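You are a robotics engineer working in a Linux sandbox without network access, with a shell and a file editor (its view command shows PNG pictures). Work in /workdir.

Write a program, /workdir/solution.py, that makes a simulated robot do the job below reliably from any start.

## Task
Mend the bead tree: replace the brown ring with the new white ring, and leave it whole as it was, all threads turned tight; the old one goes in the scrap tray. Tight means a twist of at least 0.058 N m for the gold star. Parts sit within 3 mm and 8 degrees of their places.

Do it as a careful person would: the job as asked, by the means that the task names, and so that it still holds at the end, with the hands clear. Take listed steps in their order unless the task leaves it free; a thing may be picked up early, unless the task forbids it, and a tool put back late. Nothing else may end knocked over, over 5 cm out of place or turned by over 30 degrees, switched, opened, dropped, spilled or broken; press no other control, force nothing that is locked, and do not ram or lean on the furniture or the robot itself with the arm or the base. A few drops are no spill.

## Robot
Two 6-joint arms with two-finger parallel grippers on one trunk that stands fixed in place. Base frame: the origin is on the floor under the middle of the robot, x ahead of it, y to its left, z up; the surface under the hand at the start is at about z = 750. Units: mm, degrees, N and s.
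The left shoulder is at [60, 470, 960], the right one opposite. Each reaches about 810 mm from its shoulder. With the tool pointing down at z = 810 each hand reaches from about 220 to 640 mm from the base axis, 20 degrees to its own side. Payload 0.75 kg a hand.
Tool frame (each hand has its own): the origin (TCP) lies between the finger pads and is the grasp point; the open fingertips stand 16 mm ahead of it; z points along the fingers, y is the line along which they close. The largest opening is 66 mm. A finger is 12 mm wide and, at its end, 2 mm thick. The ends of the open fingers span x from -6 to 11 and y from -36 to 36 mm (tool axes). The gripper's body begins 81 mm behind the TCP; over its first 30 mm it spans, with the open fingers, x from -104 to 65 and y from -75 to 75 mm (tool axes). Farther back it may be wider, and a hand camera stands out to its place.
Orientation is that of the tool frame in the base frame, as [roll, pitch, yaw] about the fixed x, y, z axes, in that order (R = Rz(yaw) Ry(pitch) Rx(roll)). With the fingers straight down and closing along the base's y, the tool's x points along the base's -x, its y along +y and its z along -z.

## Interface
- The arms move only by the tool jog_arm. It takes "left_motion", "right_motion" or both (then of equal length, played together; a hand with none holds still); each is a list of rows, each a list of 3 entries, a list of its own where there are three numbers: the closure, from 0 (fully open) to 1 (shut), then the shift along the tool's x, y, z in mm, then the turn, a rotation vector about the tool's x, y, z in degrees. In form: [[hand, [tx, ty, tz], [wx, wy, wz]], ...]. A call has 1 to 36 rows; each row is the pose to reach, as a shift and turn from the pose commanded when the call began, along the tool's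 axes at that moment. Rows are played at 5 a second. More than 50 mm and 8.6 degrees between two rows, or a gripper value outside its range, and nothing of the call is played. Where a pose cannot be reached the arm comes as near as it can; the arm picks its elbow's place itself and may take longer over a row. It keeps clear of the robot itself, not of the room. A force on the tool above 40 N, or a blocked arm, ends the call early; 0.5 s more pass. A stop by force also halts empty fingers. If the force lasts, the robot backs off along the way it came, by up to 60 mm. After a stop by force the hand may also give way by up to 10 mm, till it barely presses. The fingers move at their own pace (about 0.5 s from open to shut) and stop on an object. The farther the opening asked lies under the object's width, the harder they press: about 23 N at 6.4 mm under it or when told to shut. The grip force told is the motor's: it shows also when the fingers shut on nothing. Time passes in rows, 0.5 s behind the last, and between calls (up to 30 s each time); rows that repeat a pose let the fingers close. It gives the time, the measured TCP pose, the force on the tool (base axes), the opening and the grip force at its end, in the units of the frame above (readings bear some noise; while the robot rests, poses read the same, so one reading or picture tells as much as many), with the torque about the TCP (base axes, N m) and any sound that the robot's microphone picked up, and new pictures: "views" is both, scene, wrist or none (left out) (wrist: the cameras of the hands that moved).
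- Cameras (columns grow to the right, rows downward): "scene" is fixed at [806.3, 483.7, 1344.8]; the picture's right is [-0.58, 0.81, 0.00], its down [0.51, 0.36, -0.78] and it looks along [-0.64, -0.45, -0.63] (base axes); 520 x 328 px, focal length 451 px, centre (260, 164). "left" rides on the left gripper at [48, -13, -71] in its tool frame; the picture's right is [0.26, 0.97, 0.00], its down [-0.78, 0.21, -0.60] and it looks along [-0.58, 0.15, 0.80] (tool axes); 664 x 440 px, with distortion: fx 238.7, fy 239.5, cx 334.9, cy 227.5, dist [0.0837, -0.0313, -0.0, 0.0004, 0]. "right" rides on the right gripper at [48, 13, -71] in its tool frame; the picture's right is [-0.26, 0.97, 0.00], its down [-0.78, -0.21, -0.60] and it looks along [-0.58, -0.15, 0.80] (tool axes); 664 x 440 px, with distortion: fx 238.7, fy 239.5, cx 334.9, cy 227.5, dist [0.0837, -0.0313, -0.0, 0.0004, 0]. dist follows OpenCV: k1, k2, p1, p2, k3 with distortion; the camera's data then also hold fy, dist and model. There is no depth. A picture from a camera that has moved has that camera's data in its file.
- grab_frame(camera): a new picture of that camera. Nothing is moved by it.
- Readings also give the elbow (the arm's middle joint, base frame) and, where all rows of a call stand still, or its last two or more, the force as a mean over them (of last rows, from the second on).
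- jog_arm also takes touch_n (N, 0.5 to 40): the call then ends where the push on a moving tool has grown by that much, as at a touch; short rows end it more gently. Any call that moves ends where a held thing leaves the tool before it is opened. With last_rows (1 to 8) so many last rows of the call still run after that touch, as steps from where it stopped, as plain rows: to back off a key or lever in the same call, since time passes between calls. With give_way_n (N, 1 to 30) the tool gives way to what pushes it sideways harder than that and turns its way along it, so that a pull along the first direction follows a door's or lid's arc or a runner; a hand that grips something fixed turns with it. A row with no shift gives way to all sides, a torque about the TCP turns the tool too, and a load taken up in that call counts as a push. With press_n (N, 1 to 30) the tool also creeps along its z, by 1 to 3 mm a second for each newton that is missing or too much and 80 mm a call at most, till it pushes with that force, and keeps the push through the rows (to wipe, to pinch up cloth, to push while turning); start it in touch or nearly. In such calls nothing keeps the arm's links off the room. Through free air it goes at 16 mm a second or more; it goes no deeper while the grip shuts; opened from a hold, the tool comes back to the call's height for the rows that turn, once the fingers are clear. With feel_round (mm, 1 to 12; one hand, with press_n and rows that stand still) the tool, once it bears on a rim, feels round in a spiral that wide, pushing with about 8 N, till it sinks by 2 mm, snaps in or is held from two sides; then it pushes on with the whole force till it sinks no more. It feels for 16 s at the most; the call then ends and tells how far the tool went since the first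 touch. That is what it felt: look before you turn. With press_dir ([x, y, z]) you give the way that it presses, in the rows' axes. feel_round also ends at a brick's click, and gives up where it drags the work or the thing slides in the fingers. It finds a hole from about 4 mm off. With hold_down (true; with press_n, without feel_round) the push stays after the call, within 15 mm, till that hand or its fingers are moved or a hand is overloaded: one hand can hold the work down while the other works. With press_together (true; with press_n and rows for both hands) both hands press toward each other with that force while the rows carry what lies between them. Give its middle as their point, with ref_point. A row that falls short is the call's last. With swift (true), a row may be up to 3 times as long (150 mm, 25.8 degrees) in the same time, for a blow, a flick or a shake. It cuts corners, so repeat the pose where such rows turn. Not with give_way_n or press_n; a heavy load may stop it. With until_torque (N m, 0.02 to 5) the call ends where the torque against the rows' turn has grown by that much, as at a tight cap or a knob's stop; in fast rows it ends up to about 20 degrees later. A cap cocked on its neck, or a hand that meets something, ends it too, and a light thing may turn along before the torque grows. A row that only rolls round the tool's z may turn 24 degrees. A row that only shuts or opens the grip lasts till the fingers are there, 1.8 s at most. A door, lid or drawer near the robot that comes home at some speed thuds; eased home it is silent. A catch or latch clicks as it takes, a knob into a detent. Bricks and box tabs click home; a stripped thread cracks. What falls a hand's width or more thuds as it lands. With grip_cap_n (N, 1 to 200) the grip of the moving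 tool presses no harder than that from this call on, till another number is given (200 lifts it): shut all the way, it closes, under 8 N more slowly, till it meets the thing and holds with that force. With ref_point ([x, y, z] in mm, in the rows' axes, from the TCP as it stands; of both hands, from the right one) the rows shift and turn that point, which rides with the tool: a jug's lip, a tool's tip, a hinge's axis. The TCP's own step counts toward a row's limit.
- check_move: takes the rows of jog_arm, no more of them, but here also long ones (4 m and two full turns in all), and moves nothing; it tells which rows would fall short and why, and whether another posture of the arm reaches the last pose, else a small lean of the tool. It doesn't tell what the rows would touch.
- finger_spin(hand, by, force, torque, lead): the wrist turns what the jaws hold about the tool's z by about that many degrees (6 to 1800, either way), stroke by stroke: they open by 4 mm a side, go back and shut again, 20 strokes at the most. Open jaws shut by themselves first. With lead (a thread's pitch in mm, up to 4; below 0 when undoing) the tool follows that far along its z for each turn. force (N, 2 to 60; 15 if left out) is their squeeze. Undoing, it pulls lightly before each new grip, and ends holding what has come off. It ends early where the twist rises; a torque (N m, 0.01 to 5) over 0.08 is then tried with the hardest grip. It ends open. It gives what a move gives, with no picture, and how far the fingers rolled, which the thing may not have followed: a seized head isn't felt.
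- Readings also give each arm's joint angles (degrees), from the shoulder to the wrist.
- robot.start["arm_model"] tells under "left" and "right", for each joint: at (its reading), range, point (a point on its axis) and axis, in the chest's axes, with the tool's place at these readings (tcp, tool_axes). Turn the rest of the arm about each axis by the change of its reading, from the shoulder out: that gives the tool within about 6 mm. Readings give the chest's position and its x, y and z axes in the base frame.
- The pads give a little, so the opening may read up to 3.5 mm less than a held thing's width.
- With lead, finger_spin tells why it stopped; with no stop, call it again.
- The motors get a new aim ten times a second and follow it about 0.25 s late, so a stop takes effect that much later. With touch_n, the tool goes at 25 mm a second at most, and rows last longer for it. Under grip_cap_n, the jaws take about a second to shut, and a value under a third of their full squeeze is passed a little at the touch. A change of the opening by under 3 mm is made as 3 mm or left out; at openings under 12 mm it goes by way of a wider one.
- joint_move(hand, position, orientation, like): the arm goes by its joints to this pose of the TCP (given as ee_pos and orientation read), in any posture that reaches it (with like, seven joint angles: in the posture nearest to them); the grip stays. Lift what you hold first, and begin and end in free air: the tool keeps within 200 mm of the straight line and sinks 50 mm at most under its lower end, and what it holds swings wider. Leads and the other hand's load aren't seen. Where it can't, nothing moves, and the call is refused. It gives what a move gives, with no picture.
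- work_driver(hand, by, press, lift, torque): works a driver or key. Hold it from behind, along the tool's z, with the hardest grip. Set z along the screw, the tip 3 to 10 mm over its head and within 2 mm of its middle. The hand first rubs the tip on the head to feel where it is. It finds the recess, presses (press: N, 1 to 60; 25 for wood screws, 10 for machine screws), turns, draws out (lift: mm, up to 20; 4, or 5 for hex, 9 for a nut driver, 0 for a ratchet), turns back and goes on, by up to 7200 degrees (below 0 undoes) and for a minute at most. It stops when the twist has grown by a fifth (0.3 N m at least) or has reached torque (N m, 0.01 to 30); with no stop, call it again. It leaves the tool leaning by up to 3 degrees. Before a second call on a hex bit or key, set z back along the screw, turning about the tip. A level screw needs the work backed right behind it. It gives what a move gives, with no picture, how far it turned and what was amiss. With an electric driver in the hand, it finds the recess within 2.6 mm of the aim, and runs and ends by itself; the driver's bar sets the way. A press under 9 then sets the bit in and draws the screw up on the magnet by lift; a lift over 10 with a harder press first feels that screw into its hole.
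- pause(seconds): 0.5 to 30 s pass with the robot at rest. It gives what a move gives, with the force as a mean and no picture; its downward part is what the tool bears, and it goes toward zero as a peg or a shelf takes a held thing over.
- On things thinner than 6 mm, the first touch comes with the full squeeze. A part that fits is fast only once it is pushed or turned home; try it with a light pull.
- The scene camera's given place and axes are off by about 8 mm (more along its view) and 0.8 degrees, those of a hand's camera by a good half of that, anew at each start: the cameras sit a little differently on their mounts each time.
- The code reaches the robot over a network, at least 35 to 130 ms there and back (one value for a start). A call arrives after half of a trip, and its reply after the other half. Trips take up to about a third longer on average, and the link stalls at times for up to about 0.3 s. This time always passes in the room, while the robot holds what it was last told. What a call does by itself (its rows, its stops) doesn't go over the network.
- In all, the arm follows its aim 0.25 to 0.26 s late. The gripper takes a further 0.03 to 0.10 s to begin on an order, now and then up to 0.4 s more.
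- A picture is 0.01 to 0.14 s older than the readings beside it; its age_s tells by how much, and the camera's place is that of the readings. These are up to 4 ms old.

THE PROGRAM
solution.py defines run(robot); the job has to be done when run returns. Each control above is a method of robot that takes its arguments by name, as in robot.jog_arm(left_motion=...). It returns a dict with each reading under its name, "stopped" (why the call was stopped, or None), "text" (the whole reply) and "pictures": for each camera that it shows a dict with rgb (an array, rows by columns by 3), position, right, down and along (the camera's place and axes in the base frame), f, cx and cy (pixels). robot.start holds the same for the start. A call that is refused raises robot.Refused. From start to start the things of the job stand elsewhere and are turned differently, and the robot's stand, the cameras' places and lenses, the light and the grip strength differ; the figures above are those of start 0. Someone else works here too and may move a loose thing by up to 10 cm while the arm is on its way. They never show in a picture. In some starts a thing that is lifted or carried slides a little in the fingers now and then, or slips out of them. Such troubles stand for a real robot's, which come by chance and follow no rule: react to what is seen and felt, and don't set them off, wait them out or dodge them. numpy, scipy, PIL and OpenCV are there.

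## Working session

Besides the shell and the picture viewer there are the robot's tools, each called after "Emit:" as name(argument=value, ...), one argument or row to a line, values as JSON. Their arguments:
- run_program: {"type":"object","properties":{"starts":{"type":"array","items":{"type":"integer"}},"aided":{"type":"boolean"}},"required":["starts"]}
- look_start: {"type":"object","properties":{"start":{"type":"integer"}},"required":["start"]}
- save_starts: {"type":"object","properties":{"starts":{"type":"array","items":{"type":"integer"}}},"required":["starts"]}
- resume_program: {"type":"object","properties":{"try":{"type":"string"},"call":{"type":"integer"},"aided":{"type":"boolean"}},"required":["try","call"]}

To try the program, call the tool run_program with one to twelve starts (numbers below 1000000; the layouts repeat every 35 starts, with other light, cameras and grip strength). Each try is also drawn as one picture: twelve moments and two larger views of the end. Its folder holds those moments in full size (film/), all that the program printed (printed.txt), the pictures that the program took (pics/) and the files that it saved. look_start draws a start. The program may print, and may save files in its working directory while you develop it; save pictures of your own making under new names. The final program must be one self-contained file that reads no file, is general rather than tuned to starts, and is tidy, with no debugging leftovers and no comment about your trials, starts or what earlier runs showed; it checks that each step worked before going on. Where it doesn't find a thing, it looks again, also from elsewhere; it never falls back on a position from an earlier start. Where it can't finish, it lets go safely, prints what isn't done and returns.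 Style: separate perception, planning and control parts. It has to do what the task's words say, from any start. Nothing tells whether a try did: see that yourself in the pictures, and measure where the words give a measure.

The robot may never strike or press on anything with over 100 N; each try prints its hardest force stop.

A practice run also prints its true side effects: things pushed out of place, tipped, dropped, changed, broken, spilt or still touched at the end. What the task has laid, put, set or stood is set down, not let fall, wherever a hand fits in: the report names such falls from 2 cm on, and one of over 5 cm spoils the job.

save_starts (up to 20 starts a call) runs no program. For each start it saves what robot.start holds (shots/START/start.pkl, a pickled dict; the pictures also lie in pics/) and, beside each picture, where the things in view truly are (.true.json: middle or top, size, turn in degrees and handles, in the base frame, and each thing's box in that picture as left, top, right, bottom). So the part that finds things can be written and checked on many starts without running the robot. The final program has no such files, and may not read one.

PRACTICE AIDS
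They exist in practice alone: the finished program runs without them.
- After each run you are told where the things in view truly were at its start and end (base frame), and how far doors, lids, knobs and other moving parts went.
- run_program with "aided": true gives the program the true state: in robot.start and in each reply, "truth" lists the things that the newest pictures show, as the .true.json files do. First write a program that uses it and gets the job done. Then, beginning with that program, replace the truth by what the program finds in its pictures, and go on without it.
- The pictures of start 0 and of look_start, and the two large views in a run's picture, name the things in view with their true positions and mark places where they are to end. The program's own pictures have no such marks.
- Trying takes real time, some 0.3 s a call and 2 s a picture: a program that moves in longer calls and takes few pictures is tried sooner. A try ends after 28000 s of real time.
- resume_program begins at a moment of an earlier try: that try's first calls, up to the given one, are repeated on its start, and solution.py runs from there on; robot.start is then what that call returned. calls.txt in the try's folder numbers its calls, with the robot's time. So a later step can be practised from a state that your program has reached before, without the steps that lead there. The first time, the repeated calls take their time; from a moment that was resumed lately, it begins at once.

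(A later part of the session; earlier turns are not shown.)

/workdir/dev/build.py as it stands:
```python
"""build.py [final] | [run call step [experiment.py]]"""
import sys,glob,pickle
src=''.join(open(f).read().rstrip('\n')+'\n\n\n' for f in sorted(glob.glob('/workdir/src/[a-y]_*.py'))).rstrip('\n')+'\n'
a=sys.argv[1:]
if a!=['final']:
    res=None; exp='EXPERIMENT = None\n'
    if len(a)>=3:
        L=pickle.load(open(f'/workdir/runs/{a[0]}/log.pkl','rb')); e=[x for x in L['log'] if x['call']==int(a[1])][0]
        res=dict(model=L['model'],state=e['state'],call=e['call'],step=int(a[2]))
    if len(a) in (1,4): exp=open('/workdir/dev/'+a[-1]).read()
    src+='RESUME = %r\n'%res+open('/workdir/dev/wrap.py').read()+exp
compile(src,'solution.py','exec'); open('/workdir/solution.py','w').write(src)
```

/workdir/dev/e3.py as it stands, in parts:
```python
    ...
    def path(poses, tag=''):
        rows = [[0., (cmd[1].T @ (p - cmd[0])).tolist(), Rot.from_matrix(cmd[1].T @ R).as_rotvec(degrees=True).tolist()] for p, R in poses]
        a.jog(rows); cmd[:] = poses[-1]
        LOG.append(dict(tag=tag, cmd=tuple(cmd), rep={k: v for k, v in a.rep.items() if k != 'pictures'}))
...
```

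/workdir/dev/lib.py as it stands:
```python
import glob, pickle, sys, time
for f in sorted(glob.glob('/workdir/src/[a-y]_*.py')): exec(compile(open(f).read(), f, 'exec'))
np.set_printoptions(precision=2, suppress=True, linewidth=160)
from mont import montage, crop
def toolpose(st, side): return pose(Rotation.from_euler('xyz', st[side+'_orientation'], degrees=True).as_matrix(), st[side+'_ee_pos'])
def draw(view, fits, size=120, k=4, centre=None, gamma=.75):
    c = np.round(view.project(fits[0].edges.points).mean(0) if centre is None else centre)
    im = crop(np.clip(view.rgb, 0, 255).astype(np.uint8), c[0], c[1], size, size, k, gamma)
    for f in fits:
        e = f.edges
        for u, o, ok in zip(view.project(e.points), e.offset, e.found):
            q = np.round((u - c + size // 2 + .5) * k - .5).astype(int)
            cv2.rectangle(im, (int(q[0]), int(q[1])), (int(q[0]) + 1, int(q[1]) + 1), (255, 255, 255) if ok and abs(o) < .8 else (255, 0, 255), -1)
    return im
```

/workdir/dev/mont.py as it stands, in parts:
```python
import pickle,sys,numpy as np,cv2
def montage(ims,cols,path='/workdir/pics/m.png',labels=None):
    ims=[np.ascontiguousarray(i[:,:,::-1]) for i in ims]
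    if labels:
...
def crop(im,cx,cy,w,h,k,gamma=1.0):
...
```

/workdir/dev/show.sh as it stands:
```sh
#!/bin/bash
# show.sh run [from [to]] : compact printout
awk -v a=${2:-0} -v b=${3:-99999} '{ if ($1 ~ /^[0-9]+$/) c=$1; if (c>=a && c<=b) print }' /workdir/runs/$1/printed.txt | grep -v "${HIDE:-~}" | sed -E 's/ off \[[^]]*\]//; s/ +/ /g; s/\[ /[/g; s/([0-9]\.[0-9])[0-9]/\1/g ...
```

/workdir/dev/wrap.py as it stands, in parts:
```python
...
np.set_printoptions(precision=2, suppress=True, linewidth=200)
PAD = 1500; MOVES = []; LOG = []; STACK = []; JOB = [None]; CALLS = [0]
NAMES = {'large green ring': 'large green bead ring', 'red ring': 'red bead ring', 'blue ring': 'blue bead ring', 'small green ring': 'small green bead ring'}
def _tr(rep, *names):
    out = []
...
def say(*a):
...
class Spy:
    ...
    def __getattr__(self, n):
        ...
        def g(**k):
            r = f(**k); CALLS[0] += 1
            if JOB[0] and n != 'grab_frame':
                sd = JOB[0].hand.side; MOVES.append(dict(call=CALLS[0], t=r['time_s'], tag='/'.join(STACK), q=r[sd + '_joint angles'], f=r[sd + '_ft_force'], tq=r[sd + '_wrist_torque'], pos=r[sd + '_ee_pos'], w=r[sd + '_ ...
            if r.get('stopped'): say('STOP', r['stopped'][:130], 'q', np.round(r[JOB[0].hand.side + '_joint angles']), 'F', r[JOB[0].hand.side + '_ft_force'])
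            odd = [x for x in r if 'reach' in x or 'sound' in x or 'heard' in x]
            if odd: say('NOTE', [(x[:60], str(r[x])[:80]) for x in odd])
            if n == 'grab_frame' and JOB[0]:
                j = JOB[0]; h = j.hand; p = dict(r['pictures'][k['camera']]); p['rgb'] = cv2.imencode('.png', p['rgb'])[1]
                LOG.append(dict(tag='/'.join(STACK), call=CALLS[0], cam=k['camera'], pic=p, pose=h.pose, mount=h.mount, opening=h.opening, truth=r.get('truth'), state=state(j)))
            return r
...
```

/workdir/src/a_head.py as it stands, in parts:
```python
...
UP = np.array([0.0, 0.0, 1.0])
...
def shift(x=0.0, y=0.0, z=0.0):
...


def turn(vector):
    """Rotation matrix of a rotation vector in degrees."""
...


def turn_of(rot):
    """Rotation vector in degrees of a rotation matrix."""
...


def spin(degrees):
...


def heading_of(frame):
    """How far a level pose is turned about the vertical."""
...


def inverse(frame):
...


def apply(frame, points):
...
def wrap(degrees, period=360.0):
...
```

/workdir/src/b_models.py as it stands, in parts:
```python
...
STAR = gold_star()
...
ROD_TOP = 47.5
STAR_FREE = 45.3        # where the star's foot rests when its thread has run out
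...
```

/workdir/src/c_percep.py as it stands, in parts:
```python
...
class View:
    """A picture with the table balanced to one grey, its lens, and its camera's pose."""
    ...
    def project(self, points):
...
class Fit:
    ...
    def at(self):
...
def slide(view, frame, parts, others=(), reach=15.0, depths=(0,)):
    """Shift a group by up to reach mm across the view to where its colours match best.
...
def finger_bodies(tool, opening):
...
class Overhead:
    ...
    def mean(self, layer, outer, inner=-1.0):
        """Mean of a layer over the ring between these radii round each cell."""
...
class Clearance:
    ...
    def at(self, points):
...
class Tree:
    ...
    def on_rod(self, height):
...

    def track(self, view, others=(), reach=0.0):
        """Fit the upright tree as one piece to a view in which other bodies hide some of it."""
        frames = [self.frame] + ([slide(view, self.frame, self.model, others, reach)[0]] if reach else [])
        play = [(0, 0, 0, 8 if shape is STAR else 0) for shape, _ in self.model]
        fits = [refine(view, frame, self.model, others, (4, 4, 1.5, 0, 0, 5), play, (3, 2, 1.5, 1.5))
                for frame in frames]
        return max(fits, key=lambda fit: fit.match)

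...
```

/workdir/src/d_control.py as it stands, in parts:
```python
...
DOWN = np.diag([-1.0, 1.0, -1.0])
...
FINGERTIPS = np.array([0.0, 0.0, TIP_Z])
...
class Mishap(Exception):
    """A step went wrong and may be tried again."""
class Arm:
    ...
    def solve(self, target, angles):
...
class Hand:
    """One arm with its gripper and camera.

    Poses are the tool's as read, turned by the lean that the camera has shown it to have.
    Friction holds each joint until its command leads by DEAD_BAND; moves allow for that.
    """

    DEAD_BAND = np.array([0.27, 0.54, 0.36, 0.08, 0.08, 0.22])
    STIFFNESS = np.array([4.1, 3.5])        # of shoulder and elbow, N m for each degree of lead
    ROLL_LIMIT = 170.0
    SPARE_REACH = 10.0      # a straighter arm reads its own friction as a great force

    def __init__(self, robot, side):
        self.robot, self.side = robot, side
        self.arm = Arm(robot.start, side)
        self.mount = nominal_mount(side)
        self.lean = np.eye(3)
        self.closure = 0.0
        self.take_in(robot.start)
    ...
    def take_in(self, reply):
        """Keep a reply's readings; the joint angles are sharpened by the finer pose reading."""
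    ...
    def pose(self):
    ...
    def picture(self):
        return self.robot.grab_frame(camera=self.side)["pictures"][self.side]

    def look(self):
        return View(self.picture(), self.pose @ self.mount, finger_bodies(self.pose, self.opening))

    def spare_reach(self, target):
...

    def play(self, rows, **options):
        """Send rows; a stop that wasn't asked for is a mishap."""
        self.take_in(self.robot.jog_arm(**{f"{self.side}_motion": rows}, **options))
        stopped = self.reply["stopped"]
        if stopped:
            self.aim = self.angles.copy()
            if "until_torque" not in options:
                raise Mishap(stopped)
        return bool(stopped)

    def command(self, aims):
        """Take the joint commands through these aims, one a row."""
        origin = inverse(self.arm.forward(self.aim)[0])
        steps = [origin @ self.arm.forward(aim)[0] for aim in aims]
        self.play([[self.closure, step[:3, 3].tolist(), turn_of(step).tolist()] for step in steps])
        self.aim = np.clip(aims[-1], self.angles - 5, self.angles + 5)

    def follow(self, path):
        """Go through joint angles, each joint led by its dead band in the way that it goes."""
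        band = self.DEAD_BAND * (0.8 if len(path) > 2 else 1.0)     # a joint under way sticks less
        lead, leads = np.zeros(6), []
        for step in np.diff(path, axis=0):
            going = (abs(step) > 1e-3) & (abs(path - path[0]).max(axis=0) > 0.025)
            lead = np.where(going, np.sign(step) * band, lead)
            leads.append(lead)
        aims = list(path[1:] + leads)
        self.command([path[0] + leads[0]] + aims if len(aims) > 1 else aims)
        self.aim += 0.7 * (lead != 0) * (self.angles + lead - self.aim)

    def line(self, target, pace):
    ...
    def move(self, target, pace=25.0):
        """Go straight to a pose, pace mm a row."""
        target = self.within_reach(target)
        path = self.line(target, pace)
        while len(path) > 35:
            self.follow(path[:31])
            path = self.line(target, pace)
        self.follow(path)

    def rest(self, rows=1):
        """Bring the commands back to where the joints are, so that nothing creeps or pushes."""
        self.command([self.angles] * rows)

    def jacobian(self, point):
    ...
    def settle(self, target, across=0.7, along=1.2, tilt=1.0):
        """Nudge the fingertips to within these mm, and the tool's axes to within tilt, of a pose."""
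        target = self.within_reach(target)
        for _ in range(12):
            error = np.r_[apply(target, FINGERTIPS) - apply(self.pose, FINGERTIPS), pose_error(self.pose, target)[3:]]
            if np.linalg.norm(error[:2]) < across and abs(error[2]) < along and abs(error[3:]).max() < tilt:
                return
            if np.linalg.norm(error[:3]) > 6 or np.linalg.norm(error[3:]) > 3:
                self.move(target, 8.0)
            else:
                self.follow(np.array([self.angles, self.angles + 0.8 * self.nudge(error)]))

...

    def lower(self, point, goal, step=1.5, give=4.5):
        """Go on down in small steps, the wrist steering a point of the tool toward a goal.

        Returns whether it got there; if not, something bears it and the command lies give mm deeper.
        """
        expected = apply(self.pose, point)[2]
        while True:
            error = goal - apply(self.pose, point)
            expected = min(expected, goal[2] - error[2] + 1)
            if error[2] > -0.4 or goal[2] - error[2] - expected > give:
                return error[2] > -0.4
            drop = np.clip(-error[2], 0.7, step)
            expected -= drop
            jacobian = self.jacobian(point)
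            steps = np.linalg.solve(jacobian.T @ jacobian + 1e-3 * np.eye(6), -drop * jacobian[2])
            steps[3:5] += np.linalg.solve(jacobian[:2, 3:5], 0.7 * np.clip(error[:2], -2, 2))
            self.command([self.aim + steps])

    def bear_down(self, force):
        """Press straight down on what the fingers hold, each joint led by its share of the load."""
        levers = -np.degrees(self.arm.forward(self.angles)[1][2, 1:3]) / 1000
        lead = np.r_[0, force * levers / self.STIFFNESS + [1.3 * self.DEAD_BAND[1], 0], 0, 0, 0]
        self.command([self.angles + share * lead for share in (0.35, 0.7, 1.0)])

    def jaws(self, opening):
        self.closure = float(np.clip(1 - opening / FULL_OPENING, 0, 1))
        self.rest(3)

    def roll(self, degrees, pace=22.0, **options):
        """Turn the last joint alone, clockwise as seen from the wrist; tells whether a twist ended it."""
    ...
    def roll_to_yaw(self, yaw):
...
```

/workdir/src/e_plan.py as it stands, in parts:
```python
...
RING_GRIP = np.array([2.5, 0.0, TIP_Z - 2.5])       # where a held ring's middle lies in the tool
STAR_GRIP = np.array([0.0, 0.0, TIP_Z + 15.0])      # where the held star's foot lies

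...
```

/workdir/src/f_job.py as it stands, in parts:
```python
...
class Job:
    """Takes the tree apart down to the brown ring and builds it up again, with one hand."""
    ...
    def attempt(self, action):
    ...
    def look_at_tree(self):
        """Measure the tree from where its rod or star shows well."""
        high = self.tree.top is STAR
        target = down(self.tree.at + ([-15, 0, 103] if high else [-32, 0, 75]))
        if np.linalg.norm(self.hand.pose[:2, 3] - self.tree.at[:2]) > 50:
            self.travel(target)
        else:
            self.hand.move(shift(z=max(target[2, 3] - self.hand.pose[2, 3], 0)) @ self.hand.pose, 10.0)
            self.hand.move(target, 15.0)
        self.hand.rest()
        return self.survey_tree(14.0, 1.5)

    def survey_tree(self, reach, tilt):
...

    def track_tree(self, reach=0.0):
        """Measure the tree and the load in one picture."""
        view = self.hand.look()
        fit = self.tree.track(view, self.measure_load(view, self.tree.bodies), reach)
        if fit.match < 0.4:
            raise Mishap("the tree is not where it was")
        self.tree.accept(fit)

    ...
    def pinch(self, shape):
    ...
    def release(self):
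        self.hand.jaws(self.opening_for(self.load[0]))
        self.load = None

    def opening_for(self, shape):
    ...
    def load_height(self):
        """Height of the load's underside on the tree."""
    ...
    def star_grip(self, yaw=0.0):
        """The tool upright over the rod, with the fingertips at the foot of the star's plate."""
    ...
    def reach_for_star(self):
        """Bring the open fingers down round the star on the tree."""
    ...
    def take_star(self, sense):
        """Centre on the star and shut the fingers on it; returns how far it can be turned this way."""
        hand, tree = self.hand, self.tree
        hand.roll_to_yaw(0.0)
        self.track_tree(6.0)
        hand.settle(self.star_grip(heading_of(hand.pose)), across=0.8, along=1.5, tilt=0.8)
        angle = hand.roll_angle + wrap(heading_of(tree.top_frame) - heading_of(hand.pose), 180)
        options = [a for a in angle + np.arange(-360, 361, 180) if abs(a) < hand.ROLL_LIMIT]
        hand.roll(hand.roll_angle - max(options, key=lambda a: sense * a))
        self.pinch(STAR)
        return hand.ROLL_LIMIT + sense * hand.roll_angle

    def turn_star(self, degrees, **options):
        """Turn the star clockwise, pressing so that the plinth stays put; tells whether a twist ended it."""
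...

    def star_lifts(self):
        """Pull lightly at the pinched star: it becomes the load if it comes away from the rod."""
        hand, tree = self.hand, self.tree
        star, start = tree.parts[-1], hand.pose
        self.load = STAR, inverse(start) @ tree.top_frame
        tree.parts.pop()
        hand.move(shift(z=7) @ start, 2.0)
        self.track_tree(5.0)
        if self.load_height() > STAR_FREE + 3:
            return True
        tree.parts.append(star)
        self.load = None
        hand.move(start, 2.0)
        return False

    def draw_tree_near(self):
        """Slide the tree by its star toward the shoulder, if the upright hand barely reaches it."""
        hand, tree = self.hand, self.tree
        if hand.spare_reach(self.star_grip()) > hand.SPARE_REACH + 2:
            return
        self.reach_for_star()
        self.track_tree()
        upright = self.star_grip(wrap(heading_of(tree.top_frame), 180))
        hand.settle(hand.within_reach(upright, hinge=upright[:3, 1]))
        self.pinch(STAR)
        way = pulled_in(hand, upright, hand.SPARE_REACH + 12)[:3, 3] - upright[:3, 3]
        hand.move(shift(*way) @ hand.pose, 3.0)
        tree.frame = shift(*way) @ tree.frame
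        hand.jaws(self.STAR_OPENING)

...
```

```bash
cd /workdir; python3 - <<'EOF'
import re
p='src/d_control.py'; s=open(p).read()
s=s.replace('''    STIFFNESS = np.array([4.1, 3.5])        # of shoulder and elbow, N m for each degree of lead
''','''    STIFFNESS = np.array([4.1, 3.5])        # of shoulder and elbow, N m for each degree of lead
    IDLE_TORQUE = np.array([0.5, 0.1])      # what these two read without any lead
''')
s=s.replace('''    def play(self, rows, **options):
        """Send rows; a stop that wasn't asked for is a mishap."""
        self.take_in(self.robot.jog_arm(**{f"{self.side}_motion": rows}, **options))
        stopped = self.reply["stopped"]
        if stopped:
            self.aim = self.angles.copy()
            if "until_torque" not in options:
                raise Mishap(stopped)
        return bool(stopped)
''','''    def felt_lead(self):
        """How far the commands of shoulder and elbow lead, as the force reading shows it."""
        levers = np.degrees(self.jacobian(self.arm.wrist_in_tool)[:3, 1:3]) / 1000
        return (self.IDLE_TORQUE - np.array(self.reply[f"{self.side}_ft_force"]) @ levers) / self.STIFFNESS

    def play(self, rows, **options):
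        """Send rows; a stop that wasn't asked for is a mishap."""
        self.take_in(self.robot.jog_arm(**{f"{self.side}_motion": rows}, **options))
        stopped = self.reply["stopped"]
        if stopped or "press_n" in options:
            self.aim = self.angles + np.r_[0, self.felt_lead(), 0, 0, 0]
        if stopped and not options:
            raise Mishap(stopped)
        return bool(stopped)
''')
s=s.replace('''        self.aim += 0.7 * (lead != 0) * (self.angles + lead - self.aim)
''','''        known = (lead != 0) | [0, 1, 1, 0, 0, 0]
        lead[1:3] = self.felt_lead()
        self.aim += (0.7 if len(path) > 2 else 0.3) * known * (self.angles + lead - self.aim)
''')
s=s.replace('''        self.rest(3)

    def roll''','''        self.play([[self.closure, [0, 0, 0], [0, 0, 0]]] * 3)

    def press(self, force, rows=5, **options):
        """Go straight down until something bears the hand with this force."""
        downward = (-UP @ self.pose[:3, :3]).tolist()
        return self.play([[self.closure, [0, 0, 0], [0, 0, 0]]] * rows, press_n=force, press_dir=downward, **options)

    def roll''')
s=s.replace("for _ in range(12):\n            error = np.r_[apply(target","for _ in range(16):\n            error = np.r_[apply(target")
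open(p,'w').write(s)
p='src/e_plan.py'; s=open(p).read()
s=s.replace("TIP_Z + 15.0])","TIP_Z + 17.5])")
open(p,'w').write(s)
p='src/f_job.py'; s=open(p).read()
s=s.replace('''        hand.settle(self.star_grip(heading_of(hand.pose)), across=0.8, along=1.5, tilt=0.8)
        angle''','''        angle''').replace('''key=lambda a: sense * a))
        self.pinch(STAR)''','''key=lambda a: sense * a))
        hand.settle(self.star_grip(heading_of(hand.pose)), across=0.8, along=2.0, tilt=0.8)
        self.pinch(STAR)''')
s=s.replace('''        self.hand.jaws(self.opening_for(self.load[0]))
        self.load = None''','''        self.hand.rest()
        self.hand.jaws(self.opening_for(self.load[0]))
        self.load = None''')
open(p,'w').write(s)
EOF
cat > dev/exp.py <<'EOF'
def EXPERIMENT(robot):
    j = Job(robot); j.attempt(j.prepare); h, t = j.hand, j.tree
    j.reach_for_star()
    for k in range(14):
        j.turn_star(-j.take_star(-1))
        if k < 13: h.jaws(j.STAR_OPENING)
    j.load = STAR, inverse(h.pose) @ t.top_frame; t.parts.pop()
    h.settle(shift(z=14) @ h.pose, 3, 2.5); j.track_tree(5.); say(_tr(h.reply, 'gold star', 'black marble plinth'))
    h.roll_to_yaw(0); j.track_tree(5.); j.track_tree(5.)
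EOF
python3 dev/build.py exp.py
```

```text
(no output)
```

Emit:
run_program(
  starts=[1],
  aided=true,
)

```text
start 1: the program ran to its end; ended at 198 s after 168 calls; force stops 0; side effects: tree star is still touched; picture: runs/024_start1/film.png
truly, at the start (base frame, mm): large green bead ring middle [390.0, 70.0, 788.0], turned -90.0 degrees; white ring middle [250.0, 236.0, 754.0], turned 118.0 degrees; red bead ring middle [390.0, 70.0, 806.0], turned -90.0 degrees; blue bead ring middle [390.0, 70.0, 815.0], turned -90.0 degrees; small green bead ring middle [390.0, 70.0, 824.0], turned -90.0 degrees; gold star middle [390.0, 70.0, 845.0], turned -90.0 degrees; brown ring middle [390.0, 70.0, 797.0], turned -90.0 degrees; scrap tray top [310.0, -80.0, 754.0], turned -90.0 degrees; tare key middle [494.0, 309.0, 768.0], slid to -0.0 (shut 0.0, open 2.0); scrap tray middle [310.0, -80.0, 760.0], turned -90.0 degrees; black marble plinth middle [390.0, 70.0, 793.0], turned -90.0 degrees; steel weighing cup middle [560.0, 225.0, 770.0], turned -90.0 degrees; bead sorting dish middle [520.0, 120.0, 763.0], turned -90.0 degrees; gram scale middle [548.0, 350.0, 761.0], turned -90.0 degrees; bead spoon middle [485.0, -20.0, 757.0], turned -85.0 degrees; big-eye needle middle [634.0, -67.0, 860.0], turned -120.0 degrees
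truly, at the end (base frame, mm): large green bead ring middle [390.0, 71.0, 788.0], turned -88.0 degrees; white ring middle [250.0, 236.0, 754.0], turned 118.0 degrees; red bead ring middle [390.0, 71.0, 806.0], turned -88.0 degrees; blue bead ring middle [390.0, 71.0, 815.0], turned -88.0 degrees; small green bead ring middle [390.0, 71.0, 824.0], turned -88.0 degrees; gold star middle [390.0, 70.0, 866.0], turned 179.0 degrees; brown ring middle [390.0, 71.0, 797.0], turned -88.0 degrees; scrap tray top [310.0, -80.0, 754.0], turned -90.0 degrees; black marble plinth middle [390.0, 71.0, 793.0], turned -88.0 degrees; bead sorting dish middle [520.0, 120.0, 763.0], turned -90.0 degrees; bead spoon middle [485.0, -20.0, 757.0], turned -85.0 degrees; scrap tray middle [310.0, -80.0, 760.0], turned -90.0 degrees; steel weighing cup middle [560.0, 225.0, 770.0], turned -90.0 degrees; big-eye needle middle [634.0, -67.0, 860.0], turned -120.0 degrees; tare key middle [494.0, 309.0, 768.0], slid to -0.0 (shut 0.0, open 2.0); pearl stringing needle middle [642.0, -61.0, 831.0], turned -120.0 degrees
truly, parts that move: tare key slides from 0 (shut) to 2 (open) mm: -0 at the start, -0 to -0 on the way, -0 at the end; zip bag with fine gold chain mouth turns from -60 (shut) to 60 (open) degrees: -0 at the start, -0 to -0 on the way, -0 at the end
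 783.84] 
 150  180  turned -181 False z 45.3 hd 2 q6 170 gold st [389, 71, 850] y119 t0 | black m [390, 71, 793] y-88 t0
 153  184     ~ track  0.67 [392.61  77.39 783.42] [-0. -0.] 0.7 0.7 0.7 0.9 0.7 0.4
 153  184  track [392.61  77.39 783.42] 
 162  194  turned -181 False z 45.3 hd 2 q6 170 gold st [390, 71, 850] y-61 t0 | black m [390, 71, 793] y-88 t0
 165  196     ~ track  0.73 [392.12  76.82 784.48] [-0. -0.] 0.8 0.4 0.7 0.9 0.8 0.0
 165  196  track [392.12  76.82 784.48] rel [-0.07 -0.08 10.67] held [ 0.49 -0.04 33.54] [-0.2   0.35]
 165  196  gold st [390, 71, 863] y-61 t0 | black m [390, 71, 793] y-88 t0
 167  198     ~ track  0.82 [392.39  77.09 783.9 ] [-0. -0.] 0.8 0.8 0.7 0.9 0.9 0.0
 167  198  track [392.39  77.09 783.9 ] rel [-1.2  -0.54 14.63] held [ 0.96  0.04 33.06] [-1.61  0.26]
 168  198     ~ track  0.82 [391.68  77.9  783.87] [-0. -0.] 0.8 0.8 0.8 0.9 0.9 0.0
 168  198  track [391.68  77.9  783.87] rel [-0.56 -1.37 14.74] held [ 1.04  0.02 32.99] [-1.71  0.29]
```

```bash
cd /workdir; dev/show.sh 024_start1 | grep -v "track.*\] $" | cut -c1-130
```

```text
 0 0 prepare
 11 13 mount left [47.9 -10.9 -70.2]
 11 13 find_tree
 15 17 survey True [392.4 75.5 783.1] lean [-1.7 -1.1 0. ] plinth [390, 70, 793] y-90 t0
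 19 20 survey True [392.9 75.9 783.6] lean [-1.4 -1.5 -0.0] plinth [390, 70, 793] y-90 t0
 23 24 survey True [392.7 75.7 783.8] lean [-1.6 -1.5 -0. ] plinth [390, 70, 793] y-90 t0
 34 37 turned -209 False z 40.9 hd -0 q6 169 star [390, 70, 846] y118 t0 | plinth [390, 70, 793] y-90 t0
 46 51 turned -181 False z 41.3 hd -0 q6 170 star [389, 71, 846] y-61 t0 | plinth [389, 71, 793] y-90 t0
 58 64 turned -180 False z 41.7 hd 0 q6 170 star [389, 71, 846] y120 t0 | plinth [389, 71, 793] y-90 t0
 66 74 turned -180 False z 42.0 hd 1 q6 169 star [389, 71, 847] y-61 t0 | plinth [389, 71, 793] y-90 t0
 74 86 turned -180 False z 42.4 hd 0 q6 170 star [389, 71, 847] y120 t0 | plinth [389, 71, 793] y-89 t0
 83 97 turned -179 False z 42.8 hd 2 q6 170 star [390, 71, 847] y-60 t0 | plinth [390, 71, 793] y-88 t0
 91 109 turned -180 False z 43.1 hd 2 q6 170 star [390, 71, 848] y120 t0 | plinth [390, 71, 793] y-88 t0
 99 120 turned -181 False z 43.5 hd 2 q6 169 star [390, 71, 848] y-60 t0 | plinth [390, 71, 793] y-88 t0
 107 130 turned -181 False z 43.9 hd 2 q6 170 star [390, 71, 849] y120 t0 | plinth [390, 71, 793] y-88 t0
 124 147 turned -179 False z 44.3 hd 2 q6 169 star [390, 71, 849] y-61 t0 | plinth [390, 71, 793] y-88 t0
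 132 157 turned -181 False z 44.6 hd 2 q6 170 star [390, 71, 849] y119 t0 | plinth [390, 71, 793] y-88 t0
 142 169 turned -180 False z 45.0 hd 2 q6 170 star [390, 71, 850] y-61 t0 | plinth [390, 71, 793] y-88 t0
 150 180 turned -181 False z 45.3 hd 2 q6 170 star [389, 71, 850] y119 t0 | plinth [390, 71, 793] y-88 t0
 162 194 turned -181 False z 45.3 hd 2 q6 170 star [390, 71, 850] y-61 t0 | plinth [390, 71, 793] y-88 t0
 165 196 track [392.1 76.8 784.4] rel [-0.0 -0.0 10.6] held [0.4 -0.0 33.5] [-0.2 0.3]
 165 196 star [390, 71, 863] y-61 t0 | plinth [390, 71, 793] y-88 t0
 167 198 track [392.3 77.0 783.9 ] rel [-1.2 -0.5 14.6] held [0.9 0.0 33.0] [-1.6 0.2]
 168 198 track [391.6 77.9 783.8] rel [-0.5 -1.3 14.7] held [1.0 0.0 32.9] [-1.7 0.2]
```

```bash
cd /workdir; cat > dev/look.py <<'EOF'
"""look.py run size k call call ... : draws the logged fits"""
import sys; sys.path.insert(0,'/workdir/dev')
exec(open('/workdir/dev/lib.py').read())
def entry_view(e):
    p=dict(e['pic']); p['rgb']=cv2.imdecode(p['rgb'],1)
    return View(p) if e['cam']=='scene' else View(p,e['pose']@e['mount'],finger_bodies(e['pose'],e['opening']))
def load(run): return {e['call']:e for e in pickle.load(open(f'/workdir/runs/{run}/log.pkl','rb'))['log']}
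if __name__=='__main__' and sys.argv[0].endswith('look.py'):
    L=load(sys.argv[1]); size,k=int(sys.argv[2]),int(sys.argv[3]); ims=[]
    for c in sys.argv[4:]:
        e=L[int(c)]; v=entry_view(e); print(c,e['pose'][:3,3],e['pic'].get('age_s'))
        F=e.get('fits',[]); cen=np.round(v.project(F[-1][3]).mean(0)) if F and len(F[-1][3]) else np.array([330,260.])
        im=crop(np.clip(v.rgb,0,255).astype(np.uint8),cen[0],cen[1],size,size,k,.75)
        for f in F[-1:]:
            for u,ok in zip(v.project(f[3]),f[4]):
                q=np.round((u-cen+size//2+.5)*k-.5).astype(int); cv2.rectangle(im,(int(q[0]),int(q[1])),(int(q[0])+1,int(q[1])+1),(255,255,255) if ok else (255,0,255),-1)
        ims.append(im)
    montage(ims,min(len(ims),max(1,1300//(size*k))),labels=sys.argv[4:])
EOF
python3 dev/look.py 024_start1 150 4 167 168
```

```text
167 [392.1  76.4 879.1] 0.05
168 [392.1  76.4 879.1] 0.05
```

View /workdir/pics/m.png

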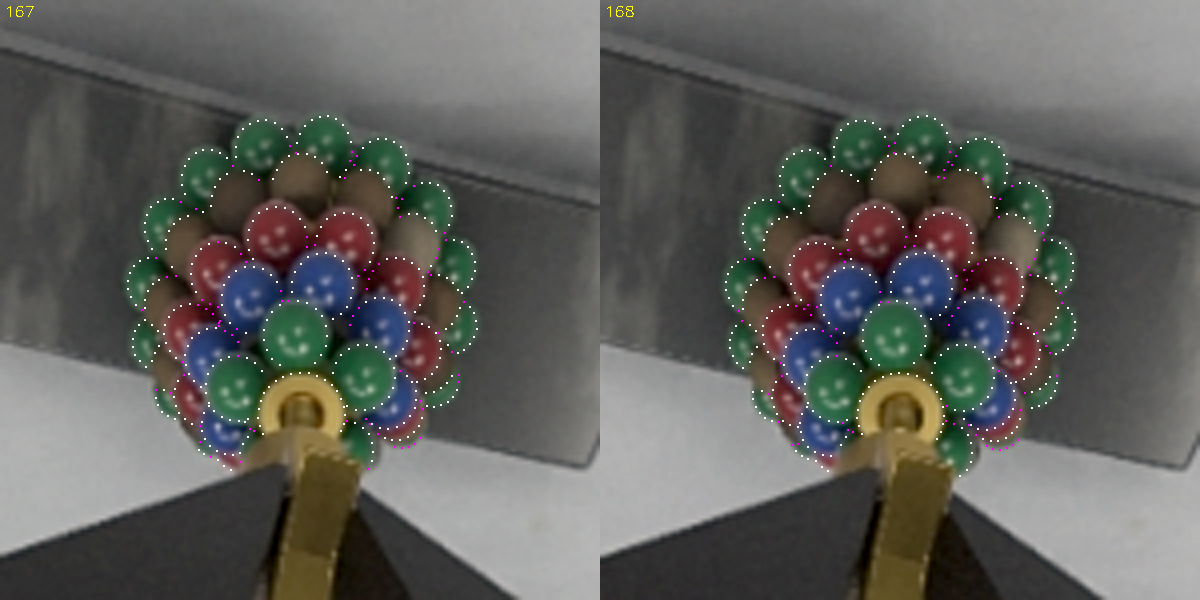

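```bash
cd /workdir; cat > dev/t5.py <<'EOF'
exec(open('/workdir/dev/look.py').read())
L=load('024_start1'); prev=None
for c,e in L.items():
    if e['cam']=='scene' or c<19: continue
    p=e['pic']; cam=pose(np.array([p['right'],p['down'],p['along']]).T,p['position']); R=e['state']['lean']
    rd=pose(np.array(R).T@e['pose'][:3,:3],e['pose'][:3,3]); m=inverse(rd)@cam
    if prev is None: prev=m
    print(c,p['age_s'],m[:3,3]-prev[:3,3],turn_of(m[:3,:3]@prev[:3,:3].T))
EOF
python3 dev/t5.py
```

```text
19 0.037 [0. 0. 0.] [ 0.  0. -0.]
23 0.039 [-0.26  0.06  0.37] [0.01 0.03 0.02]
26 0.051 [-0.18  0.14  0.05] [0.   0.03 0.  ]
28 0.021 [-0.09 -0.05  0.51] [0.   0.05 0.  ]
37 0.04 [ 0.08 -0.11  0.12] [ 0.02 -0.    0.19]
49 0.052 [-0.27  0.01  0.35] [0.   0.01 0.26]
61 0.03 [-0.24 -0.36  0.15] [0.03 0.06 0.35]
69 0.036 [-0.06 -0.02  0.33] [0.01 0.02 0.34]
77 0.036 [-0.01  0.19 -0.27] [0.02 0.08 0.15]
86 0.038 [-0.23  0.07  0.13] [0.01 0.   0.15]
94 0.024 [-0.1   0.29  0.28] [0.04 0.04 0.34]
102 0.03 [-0.22  0.17  0.05] [-0.04  0.02  0.17]
110 0.023 [0.14 0.09 0.07] [0.01 0.09 0.18]
127 0.037 [-0.19  0.17  0.26] [ 0.   -0.02  0.23]
135 0.047 [-0.44 -0.3   0.37] [0.03 0.05 0.04]
145 0.036 [-0.12 -0.11 -0.01] [ 0.04 -0.03  0.21]
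153 0.035 [-0.14 -0.04  0.13] [0.03 0.04 0.18]
165 0.048 [1.86 0.94 0.01] [ 0.01 -0.15 -0.02]
167 0.05 [-0.23 -0.23  0.34] [0.02 0.01 0.06]
168 0.05 [-0.42 -0.43  0.23] [ 0.17 -0.08  0.12]
```

```bash
cd /workdir; python3 - <<'EOF'
p='src/d_control.py'; s=open(p).read()
s=s.replace('''        return self.robot.grab_frame(camera=self.side)["pictures"][self.side]

    def look(self):
        return View(self.picture(), self.pose @ self.mount, finger_bodies(self.pose, self.opening))
''','''        self.take_in(self.robot.grab_frame(camera=self.side))
        return self.reply["pictures"][self.side]

    def look(self):
        picture = self.picture()
        return View(picture, self.pose @ self.mount, finger_bodies(self.pose, self.opening))
''')
s=s.replace('''        """Send rows; a stop that wasn't asked for is a mishap."""
        self.take_in(self.robot.jog_arm(**{f"{self.side}_motion": rows}, **options))''','''        """Send rows and let the arm come to rest; a stop that wasn't asked for is a mishap."""
        self.take_in(self.robot.jog_arm(**{f"{self.side}_motion": rows + rows[-1:] * 2}, **options))''')
s=s.replace("while len(path) > 35:","while len(path) > 33:").replace("[0, 0, 0], [0, 0, 0]]] * 3)","[0, 0, 0], [0, 0, 0]]])")
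s=s.replace('''    def rest(self, rows=1):''','''    def rest(self):''').replace("[self.angles] * rows)","[self.angles])")
open(p,'w').write(s)
p='src/f_job.py'; s=open(p).read()
s=s.replace("rest(2)","rest()")
open(p,'w').write(s)
p='dev/wrap.py'; s=open(p).read()
s=s.replace("j = JOB[0]; h = j.hand; p = dict(","j = JOB[0]; h = j.hand; h.take_in(r); p = dict(").replace("PAD = 1500","PAD = 2000")
open(p,'w').write(s)
EOF
cat > dev/exp.py <<'EOF'
def EXPERIMENT(robot):
    j = Job(robot); h, t = j.hand, j.tree
    def st(tag): say(tag, h.pose[:3, 3], 'q6 %.0f' % h.roll_angle, 'Fz', h.reply['left_ft_force'][2], _tr(h.reply, 'gold star', 'black marble plinth'), h.reply.get('heard', ''))
    j.track_tree(5.)
    for tilt in (0, 3, 6):
        def hover(z, off=(0, 0)):
            foot = apply(j.load[1], [0, 0, 0]); R = turn([0, tilt, 0]) @ turn([0, 0, 0]) @ DOWN
            return pose(R, t.on_rod(ROD_TOP + z) + [*off, 0] - R @ foot)
        h.move(hover(6), 4.); j.track_tree(5.); h.settle(hover(4, (0, 1.5 if tilt == 0 else 0)), .5, 1.5); j.track_tree(); st('hover')
        h.press(5, feel_round=3); st('felt'); print(h.reply['text'][-420:]); j.track_tree(5.)
        h.roll(h.roll_angle - 170); st('back'); h.bear_down(8); st('borne')
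        for k in range(6):
            s = h.roll(340 / 6, pace=12., until_torque=.08); st('turn %s' % s)
        h.rest(); start = h.pose; h.settle(shift(z=8) @ start, 3, 2); st('pulled'); h.settle(start, 2, 2); h.bear_down(5)
        h.roll(h.roll_angle - 170); h.rest(); st('undone'); h.settle(shift(z=10) @ h.pose, 3, 2); st('pulled'); h.roll_to_yaw(0); j.track_tree(8.)
EOF
python3 dev/build.py 024_start1 168 1 exp.py
```

```text
(no output)
```

Emit:
resume_program(
  try="024_start1",
  call=168,
  aided=true,
)

```text
start 1: the program ran to its end; ended at 199 s after 1 calls; force stops 0; side effects: tree star is still touched; picture: runs/025_start1/film.png
truly, at the start (base frame, mm): large green bead ring middle [390.0, 70.0, 788.0], turned -90.0 degrees; white ring middle [250.0, 236.0, 754.0], turned 118.0 degrees; red bead ring middle [390.0, 70.0, 806.0], turned -90.0 degrees; blue bead ring middle [390.0, 70.0, 815.0], turned -90.0 degrees; small green bead ring middle [390.0, 70.0, 824.0], turned -90.0 degrees; gold star middle [390.0, 70.0, 845.0], turned -90.0 degrees; brown ring middle [390.0, 70.0, 797.0], turned -90.0 degrees; scrap tray top [310.0, -80.0, 754.0], turned -90.0 degrees; tare key middle [494.0, 309.0, 768.0], slid to -0.0 (shut 0.0, open 2.0); scrap tray middle [310.0, -80.0, 760.0], turned -90.0 degrees; black marble plinth middle [390.0, 70.0, 793.0], turned -90.0 degrees; steel weighing cup middle [560.0, 225.0, 770.0], turned -90.0 degrees; bead sorting dish middle [520.0, 120.0, 763.0], turned -90.0 degrees; gram scale middle [548.0, 350.0, 761.0], turned -90.0 degrees; bead spoon middle [485.0, -20.0, 757.0], turned -85.0 degrees; big-eye needle middle [634.0, -67.0, 860.0], turned -120.0 degrees
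truly, at the end (base frame, mm): large green bead ring middle [390.0, 71.0, 788.0], turned -88.0 degrees; white ring middle [250.0, 236.0, 754.0], turned 118.0 degrees; red bead ring middle [390.0, 71.0, 806.0], turned -88.0 degrees; blue bead ring middle [390.0, 71.0, 815.0], turned -88.0 degrees; small green bead ring middle [390.0, 71.0, 824.0], turned -88.0 degrees; gold star middle [390.0, 70.0, 866.0], turned 179.0 degrees; brown ring middle [390.0, 71.0, 797.0], turned -88.0 degrees; scrap tray top [310.0, -80.0, 754.0], turned -90.0 degrees; black marble plinth middle [390.0, 71.0, 793.0], turned -88.0 degrees; bead sorting dish middle [520.0, 120.0, 763.0], turned -90.0 degrees; bead spoon middle [485.0, -20.0, 757.0], turned -85.0 degrees; scrap tray middle [310.0, -80.0, 760.0], turned -90.0 degrees; steel weighing cup middle [560.0, 225.0, 770.0], turned -90.0 degrees; big-eye needle middle [634.0, -67.0, 860.0], turned -120.0 degrees; tare key middle [494.0, 309.0, 768.0], slid to -0.0 (shut 0.0, open 2.0); pearl stringing needle middle [642.0, -61.0, 831.0], turned -120.0 degrees
truly, parts that move: tare key slides from 0 (shut) to 2 (open) mm: -0 at the start, -0 to -0 on the way, -0 at the end
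            ~~~~~~~~~~~~~~~~~~~~~^^^^^^^^^^^^^^^^^^
  File "solution.py", line 1638, in g
    j = JOB[0]; h = j.hand; h.take_in(r); p = dict(r['pictures'][k['camera']]); p['rgb'] = cv2.imencode('.png', p['rgb'])[1]
                            ~~~~~~~~~^^^
  File "solution.py", line 836, in take_in
    self.reading = pose(Rotation.from_euler("xyz", reply[f"{self.side}_orientation"],
                                                   ~~~~~^^^^^^^^^^^^^^^^^^^^^^^^^^^^
KeyError: 'left_orientation'
```

```bash
cd /workdir; W=400 dev/show.sh 025_start1
```

```text
Traceback (most recent call last):
 File "solution.py", line 858, in picture
 self.take_in(self.robot.grab_frame(camera=self.side))
 File "solution.py", line 1638, in g
 j = JOB[0]; h = j.hand; h.take_in(r); p = dict(r['pictures'][k['camera']]); p['rgb'] = cv2.imencode('.png', p['rgb'])[1]
 File "solution.py", line 836, in take_in
 self.reading = pose(Rotation.from_euler("xyz", reply[f"{self.side}_orientation"],
KeyError: 'left_orientation'
```

```bash
cd /workdir; python3 - <<'EOF'
p='src/d_control.py'; s=open(p).read()
s=s.replace('''        self.take_in(self.robot.grab_frame(camera=self.side))
        return self.reply["pictures"][self.side]
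''','''        self.stay(views="wrist")
        return self.reply["pictures"][self.side]
''')
s=s.replace('''    def command(self, aims):''','''    def stay(self, rows=1, **options):
        return self.play([[self.closure, [0, 0, 0], [0, 0, 0]]] * rows, **options)

    def command(self, aims):''')
s=s.replace('''        self.play([[self.closure, [0, 0, 0], [0, 0, 0]]])
''','''        self.stay()
''').replace('''self.play([[self.closure, [0, 0, 0], [0, 0, 0]]] * rows, press_n=force''','''self.stay(rows, press_n=force''')
s=s.replace("if stopped and not options:","if stopped and not {\"until_torque\", \"press_n\"} & set(options):")
open(p,'w').write(s)
p='dev/wrap.py'; s=open(p).read()
s=s.replace("if n == 'grab_frame' and JOB[0]:\n                j = JOB[0]; h = j.hand; h.take_in(r); p = dict(r['pictures'][k['camera']])","if r.get('pictures') and JOB[0]:\n                j = JOB[0]; h = j.hand; k['camera'] = list(r['pictures'])[0]\n                if n != 'grab_frame' and k['camera'] == h.side: h.take_in(r)\n                p = dict(r['pictures'][k['camera']])")
open(p,'w').write(s)
EOF
python3 dev/build.py 024_start1 168 1 exp.py
```

```text
(no output)
```

Emit:
resume_program(
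  try="024_start1",
  call=168,
  aided=true,
)

```text
start 1: the program ran to its end; ended at 283 s after 46 calls; force stops 0; side effects: tree star is still touched; picture: runs/026_start1/film.png
truly, at the start (base frame, mm): large green bead ring middle [390.0, 70.0, 788.0], turned -90.0 degrees; white ring middle [250.0, 236.0, 754.0], turned 118.0 degrees; red bead ring middle [390.0, 70.0, 806.0], turned -90.0 degrees; blue bead ring middle [390.0, 70.0, 815.0], turned -90.0 degrees; small green bead ring middle [390.0, 70.0, 824.0], turned -90.0 degrees; gold star middle [390.0, 70.0, 845.0], turned -90.0 degrees; brown ring middle [390.0, 70.0, 797.0], turned -90.0 degrees; scrap tray top [310.0, -80.0, 754.0], turned -90.0 degrees; tare key middle [494.0, 309.0, 768.0], slid to -0.0 (shut 0.0, open 2.0); scrap tray middle [310.0, -80.0, 760.0], turned -90.0 degrees; black marble plinth middle [390.0, 70.0, 793.0], turned -90.0 degrees; steel weighing cup middle [560.0, 225.0, 770.0], turned -90.0 degrees; bead sorting dish middle [520.0, 120.0, 763.0], turned -90.0 degrees; gram scale middle [548.0, 350.0, 761.0], turned -90.0 degrees; bead spoon middle [485.0, -20.0, 757.0], turned -85.0 degrees; big-eye needle middle [634.0, -67.0, 860.0], turned -120.0 degrees
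truly, at the end (base frame, mm): large green bead ring middle [385.0, 75.0, 788.0], turned 22.0 degrees; white ring middle [250.0, 236.0, 754.0], turned 118.0 degrees; red bead ring middle [385.0, 75.0, 806.0], turned 22.0 degrees; blue bead ring middle [385.0, 75.0, 815.0], turned 21.0 degrees; small green bead ring middle [385.0, 75.0, 824.0], turned 20.0 degrees; gold star middle [385.0, 75.0, 861.0], turned 179.0 degrees; brown ring middle [385.0, 75.0, 797.0], turned 22.0 degrees; scrap tray top [310.0, -80.0, 754.0], turned -90.0 degrees; black marble plinth middle [386.0, 75.0, 793.0], turned 23.0 degrees; bead sorting dish middle [520.0, 120.0, 763.0], turned -90.0 degrees; bead spoon middle [485.0, -20.0, 757.0], turned -85.0 degrees; scrap tray middle [310.0, -80.0, 760.0], turned -90.0 degrees; steel weighing cup middle [560.0, 225.0, 770.0], turned -90.0 degrees; tare key middle [494.0, 309.0, 768.0], slid to -0.0 (shut 0.0, open 2.0); big-eye needle middle [634.0, -67.0, 860.0], turned -120.0 degrees; pearl stringing needle middle [642.0, -61.0, 831.0], turned -120.0 degrees
truly, parts that move: tare key slides from 0 (shut) to 2 (open) mm: -0 at the start, -0 to -0 on the way, -0 at the end
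); h.rest(); st('undone'); h.settle(shift(z=10) @ h.pose, 3, 2); st('pulled'); h.roll_to_yaw(0); j.track_tree(8.)
                                                                                                                              ~~~~~~~~~~~~^^^^
  File "solution.py", line 1666, in g
    try: r = f(self, *a, **k)
             ~^^^^^^^^^^^^^^^
  File "solution.py", line 1289, in track_tree
    raise Mishap("the tree is not where it was")
<run_path>.Mishap: the tree is not where it was
```

```bash
cd /workdir; W=400 dev/show.sh 026_start1
```

```text
 169 200 track [392.1 77.1 783.8] rel [-0.6 -1.3 14.8] held [1.0 0.0 33.0] [-1.7 0.2]
 171 203 track [392.3 77.0 783.9 ] rel [-1.9 -1.2 11.7] held [1.8 -0.2 32.0] [-1.8 0.3]
 179 212 track [392.1 77.2 784.1] rel [0.9 1.5 2.6] held [1.3 0.0 32.4] [-1.4 -0.0]
 179 212 hover [394.5 78.8 866.7] q6 49 Fz 0.7 star [392, 73, 854] y179 t1 | plinth [390, 71, 793] y-88 t0 
 180 230 felt [390.7 79.1 863. ] q6 51 Fz 5.8 star [388, 73, 850] y-179 t1 | plinth [389, 73, 793] y-88 t1 
.02, 0.0]
right_wrist_torque: [-0.0, -0.0, 0.0]
right_width: 65.9
right_grip_force: 0.1
right_joint angles: [18.9, -16.4, 0.0, 111.3, 1.2, 84.7, 18.6]
right_elbow: [33.8, -479.0, 1264.9]
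left joints allow a turn about the tool's z of: [220.0, -120.0]
the left tool went since the first touch: [-3.9, 0.0, -2.0]
chest position: [0.0, -0.0, 959.9]
chest axes: [[1.0, 0.0, 0.0], [0.0, 1.0, 0.001], [0.0, -0.001, 1.0]]
 181 231 track [390.9 79.3 784.5] rel [-1.3 -0.6 -1.5] held [1.5 0.4 32.4] [-0.4 -1.4]
 182 234 back [388.6 80.1 862.2] q6 168 Fz 5.2 star [387, 74, 850] y-64 t0 | plinth [387, 74, 793] y26 t0 
 183 235 borne [388.6 80.3 862.2] q6 168 Fz 12.6 star [387, 74, 849] y-64 t0 | plinth [387, 74, 793] y27 t0 
 184 239 turn False [389.1 80.4 862. ] q6 111 Fz 9.7 star [386, 74, 849] y-119 t0 | plinth [386, 74, 793] y27 t0 
 185 241 turn False [389.6 79.9 861.8] q6 55 Fz 11.7 star [386, 74, 849] y-176 t0 | plinth [386, 74, 793] y26 t0 
 186 243 turn False [389.2 79.3 861.7] q6 -2 Fz 10.4 star [386, 74, 849] y128 t0 | plinth [386, 74, 793] y26 t0 
 187 245 turn False [388.3 79. 861.5] q6 -59 Fz 13.1 star [386, 74, 849] y71 t0 | plinth [386, 74, 793] y26 t0 
 188 246 turn False [387.8 79.5 861.3] q6 -115 Fz 10.7 star [386, 74, 849] y15 t0 | plinth [386, 74, 793] y26 t0 
 189 248 turn False [388.2 80.4 861. ] q6 -172 Fz 11.3 star [386, 74, 849] y-42 t0 | plinth [386, 74, 793] y26 t0 
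 206 269 pulled [386.2 82.4 864.4] q6 -172 Fz -4.7 star [385, 76, 852] y-43 t0 | plinth [385, 76, 796] y24 t0 
 210 277 undone [387.5 81.2 861.7] q6 170 Fz -1.4 star [386, 75, 850] y-61 t0 | plinth [386, 75, 793] y23 t0 
 212 280 pulled [387.7 81.3 871.3] q6 170 Fz -2.5 star [386, 75, 859] y-61 t0 | plinth [386, 75, 793] y23 t0 
Traceback (most recent call last):
 File "solution.py", line 1721, in EXPERIMENT
 h.roll(h.roll_angle - 170); h.rest(); st('undone'); h.settle(shift(z=10) @ h.pose, 3, 2); st('pulled'); h.roll_to_yaw(0); j.track_tree(8.)
 File "solution.py", line 1666, in g
 try: r = f(self, *a, **k)
 File "solution.py", line 1289, in track_tree
 raise Mishap("the tree is not where it was")
<run_path>.Mishap: the tree is not where it was
```

```bash
cd /workdir; python3 - <<'EOF'
p='src/d_control.py'; s=open(p).read()
a=s.index("    def lower(self"); b=s.index("    def bear_down")
s=s[:a]+'''    def pull_up(self, height):
        """Raise the command step by step until the hand has risen this far, whatever hangs on it."""
        goal = self.pose[2, 3] + height
        self.move(shift(z=height - 3) @ self.pose, 3.0)
        for _ in range(12):
            if self.pose[2, 3] >= goal:
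                return
            self.command([self.aim + np.linalg.solve(self.jacobian(FINGERTIPS), [0, 0, 2.5, 0, 0, 0])])
        raise Mishap("the hand does not rise")

'''+s[b:]
open(p,'w').write(s)
p='src/c_percep.py'; s=open(p).read()
s=s.replace('''    def track(self, view, others=(), reach=0.0):
        """Fit the upright tree as one piece to a view in which other bodies hide some of it."""
        frames = [self.frame] + ([slide(view, self.frame, self.model, others, reach)[0]] if reach else [])
''','''    def track(self, view, others=(), reach=0.0, lifted=0.0):
        """Fit the upright tree as one piece to a view in which other bodies hide some of it."""
        frames = [self.frame] + [shift(z=lifted) @ self.frame] * bool(lifted)
        frames += [slide(view, frame, self.model, others, reach)[0] for frame in frames if reach]
''')
open(p,'w').write(s)
p='src/f_job.py'; s=open(p).read()
s=s.replace("def track_tree(self, reach=0.0):","def track_tree(self, reach=0.0, lifted=0.0):").replace("self.tree.bodies), reach)","self.tree.bodies), reach, lifted)")
a=s.index("    def star_lifts"); b=s.index("    def draw_tree_near")
s=s[:a]+'''    def star_lifts(self):
        """Pull lightly at the pinched star: it becomes the load if it comes away from the rod."""
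        hand, tree = self.hand, self.tree
        star, standing, start = tree.parts[-1], tree.frame, hand.pose
        self.load = STAR, inverse(start) @ tree.top_frame
        tree.parts.pop()
        hand.pull_up(7.0)
        self.track_tree(5.0, hand.pose[2, 3] - start[2, 3])
        if self.load_height() > ROD_TOP + 1:
            return True
        tree.parts.append(star)
        tree.frame, self.load = shift(z=standing[2, 3] - tree.at[2]) @ tree.frame, None
        hand.press(3.0)
        hand.rest()
        return False

'''+s[b:]
open(p,'w').write(s)
EOF
cat > dev/exp.py <<'EOF'
def EXPERIMENT(robot):
    j = Job(robot); h, t = j.hand, j.tree
    def st(tag): say(tag, h.pose[:3, 3], 'q6 %.0f' % h.roll_angle, 'Fz', h.reply['left_ft_force'][2], _tr(h.reply, 'gold star', 'black marble plinth'), h.reply.get('heard', ''), h.reply.get('the left tool went since the first touch', ''))
    j.track_tree(5.)
    for tilt, off, fw in ((0, 0, 40), (0, 2.5, 120), (3, 0, 200), (-3, 1, 200), (6, 0, 200)):
        def hover(z, off=(0, 0)):
            foot = apply(j.load[1], [0, 0, 0]); R = turn([0, tilt, 0]) @ DOWN
            return pose(R, t.on_rod(ROD_TOP + z) + [*off, 0] - R @ foot)
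        print('--- tilt', tilt, 'off', off, 'fw', fw)
        h.move(hover(6), 4.); j.track_tree(5.); h.settle(hover(3, (0, off)), .6, 1.5); j.track_tree()
        h.press(4); st('pressed'); j.track_tree(5.)
        if j.load_height() > ROD_TOP - 1.5: h.press(5, feel_round=3); st('felt'); j.track_tree(5.)
        t.parts.append((STAR, shift(z=STAR_FREE) @ spin(heading_of(inverse(t.frame) @ h.pose @ j.load[1])))); j.load = None
        j.turn_star(fw, pace=12., until_torque=.08)
        if not j.star_lifts():
            st('set down'); j.turn_star(-fw - 20)
            if not j.star_lifts(): return
        h.roll_to_yaw(0); j.track_tree(8.)
EOF
python3 dev/build.py 024_start1 168 1 exp.py
```

```text
(no output)
```

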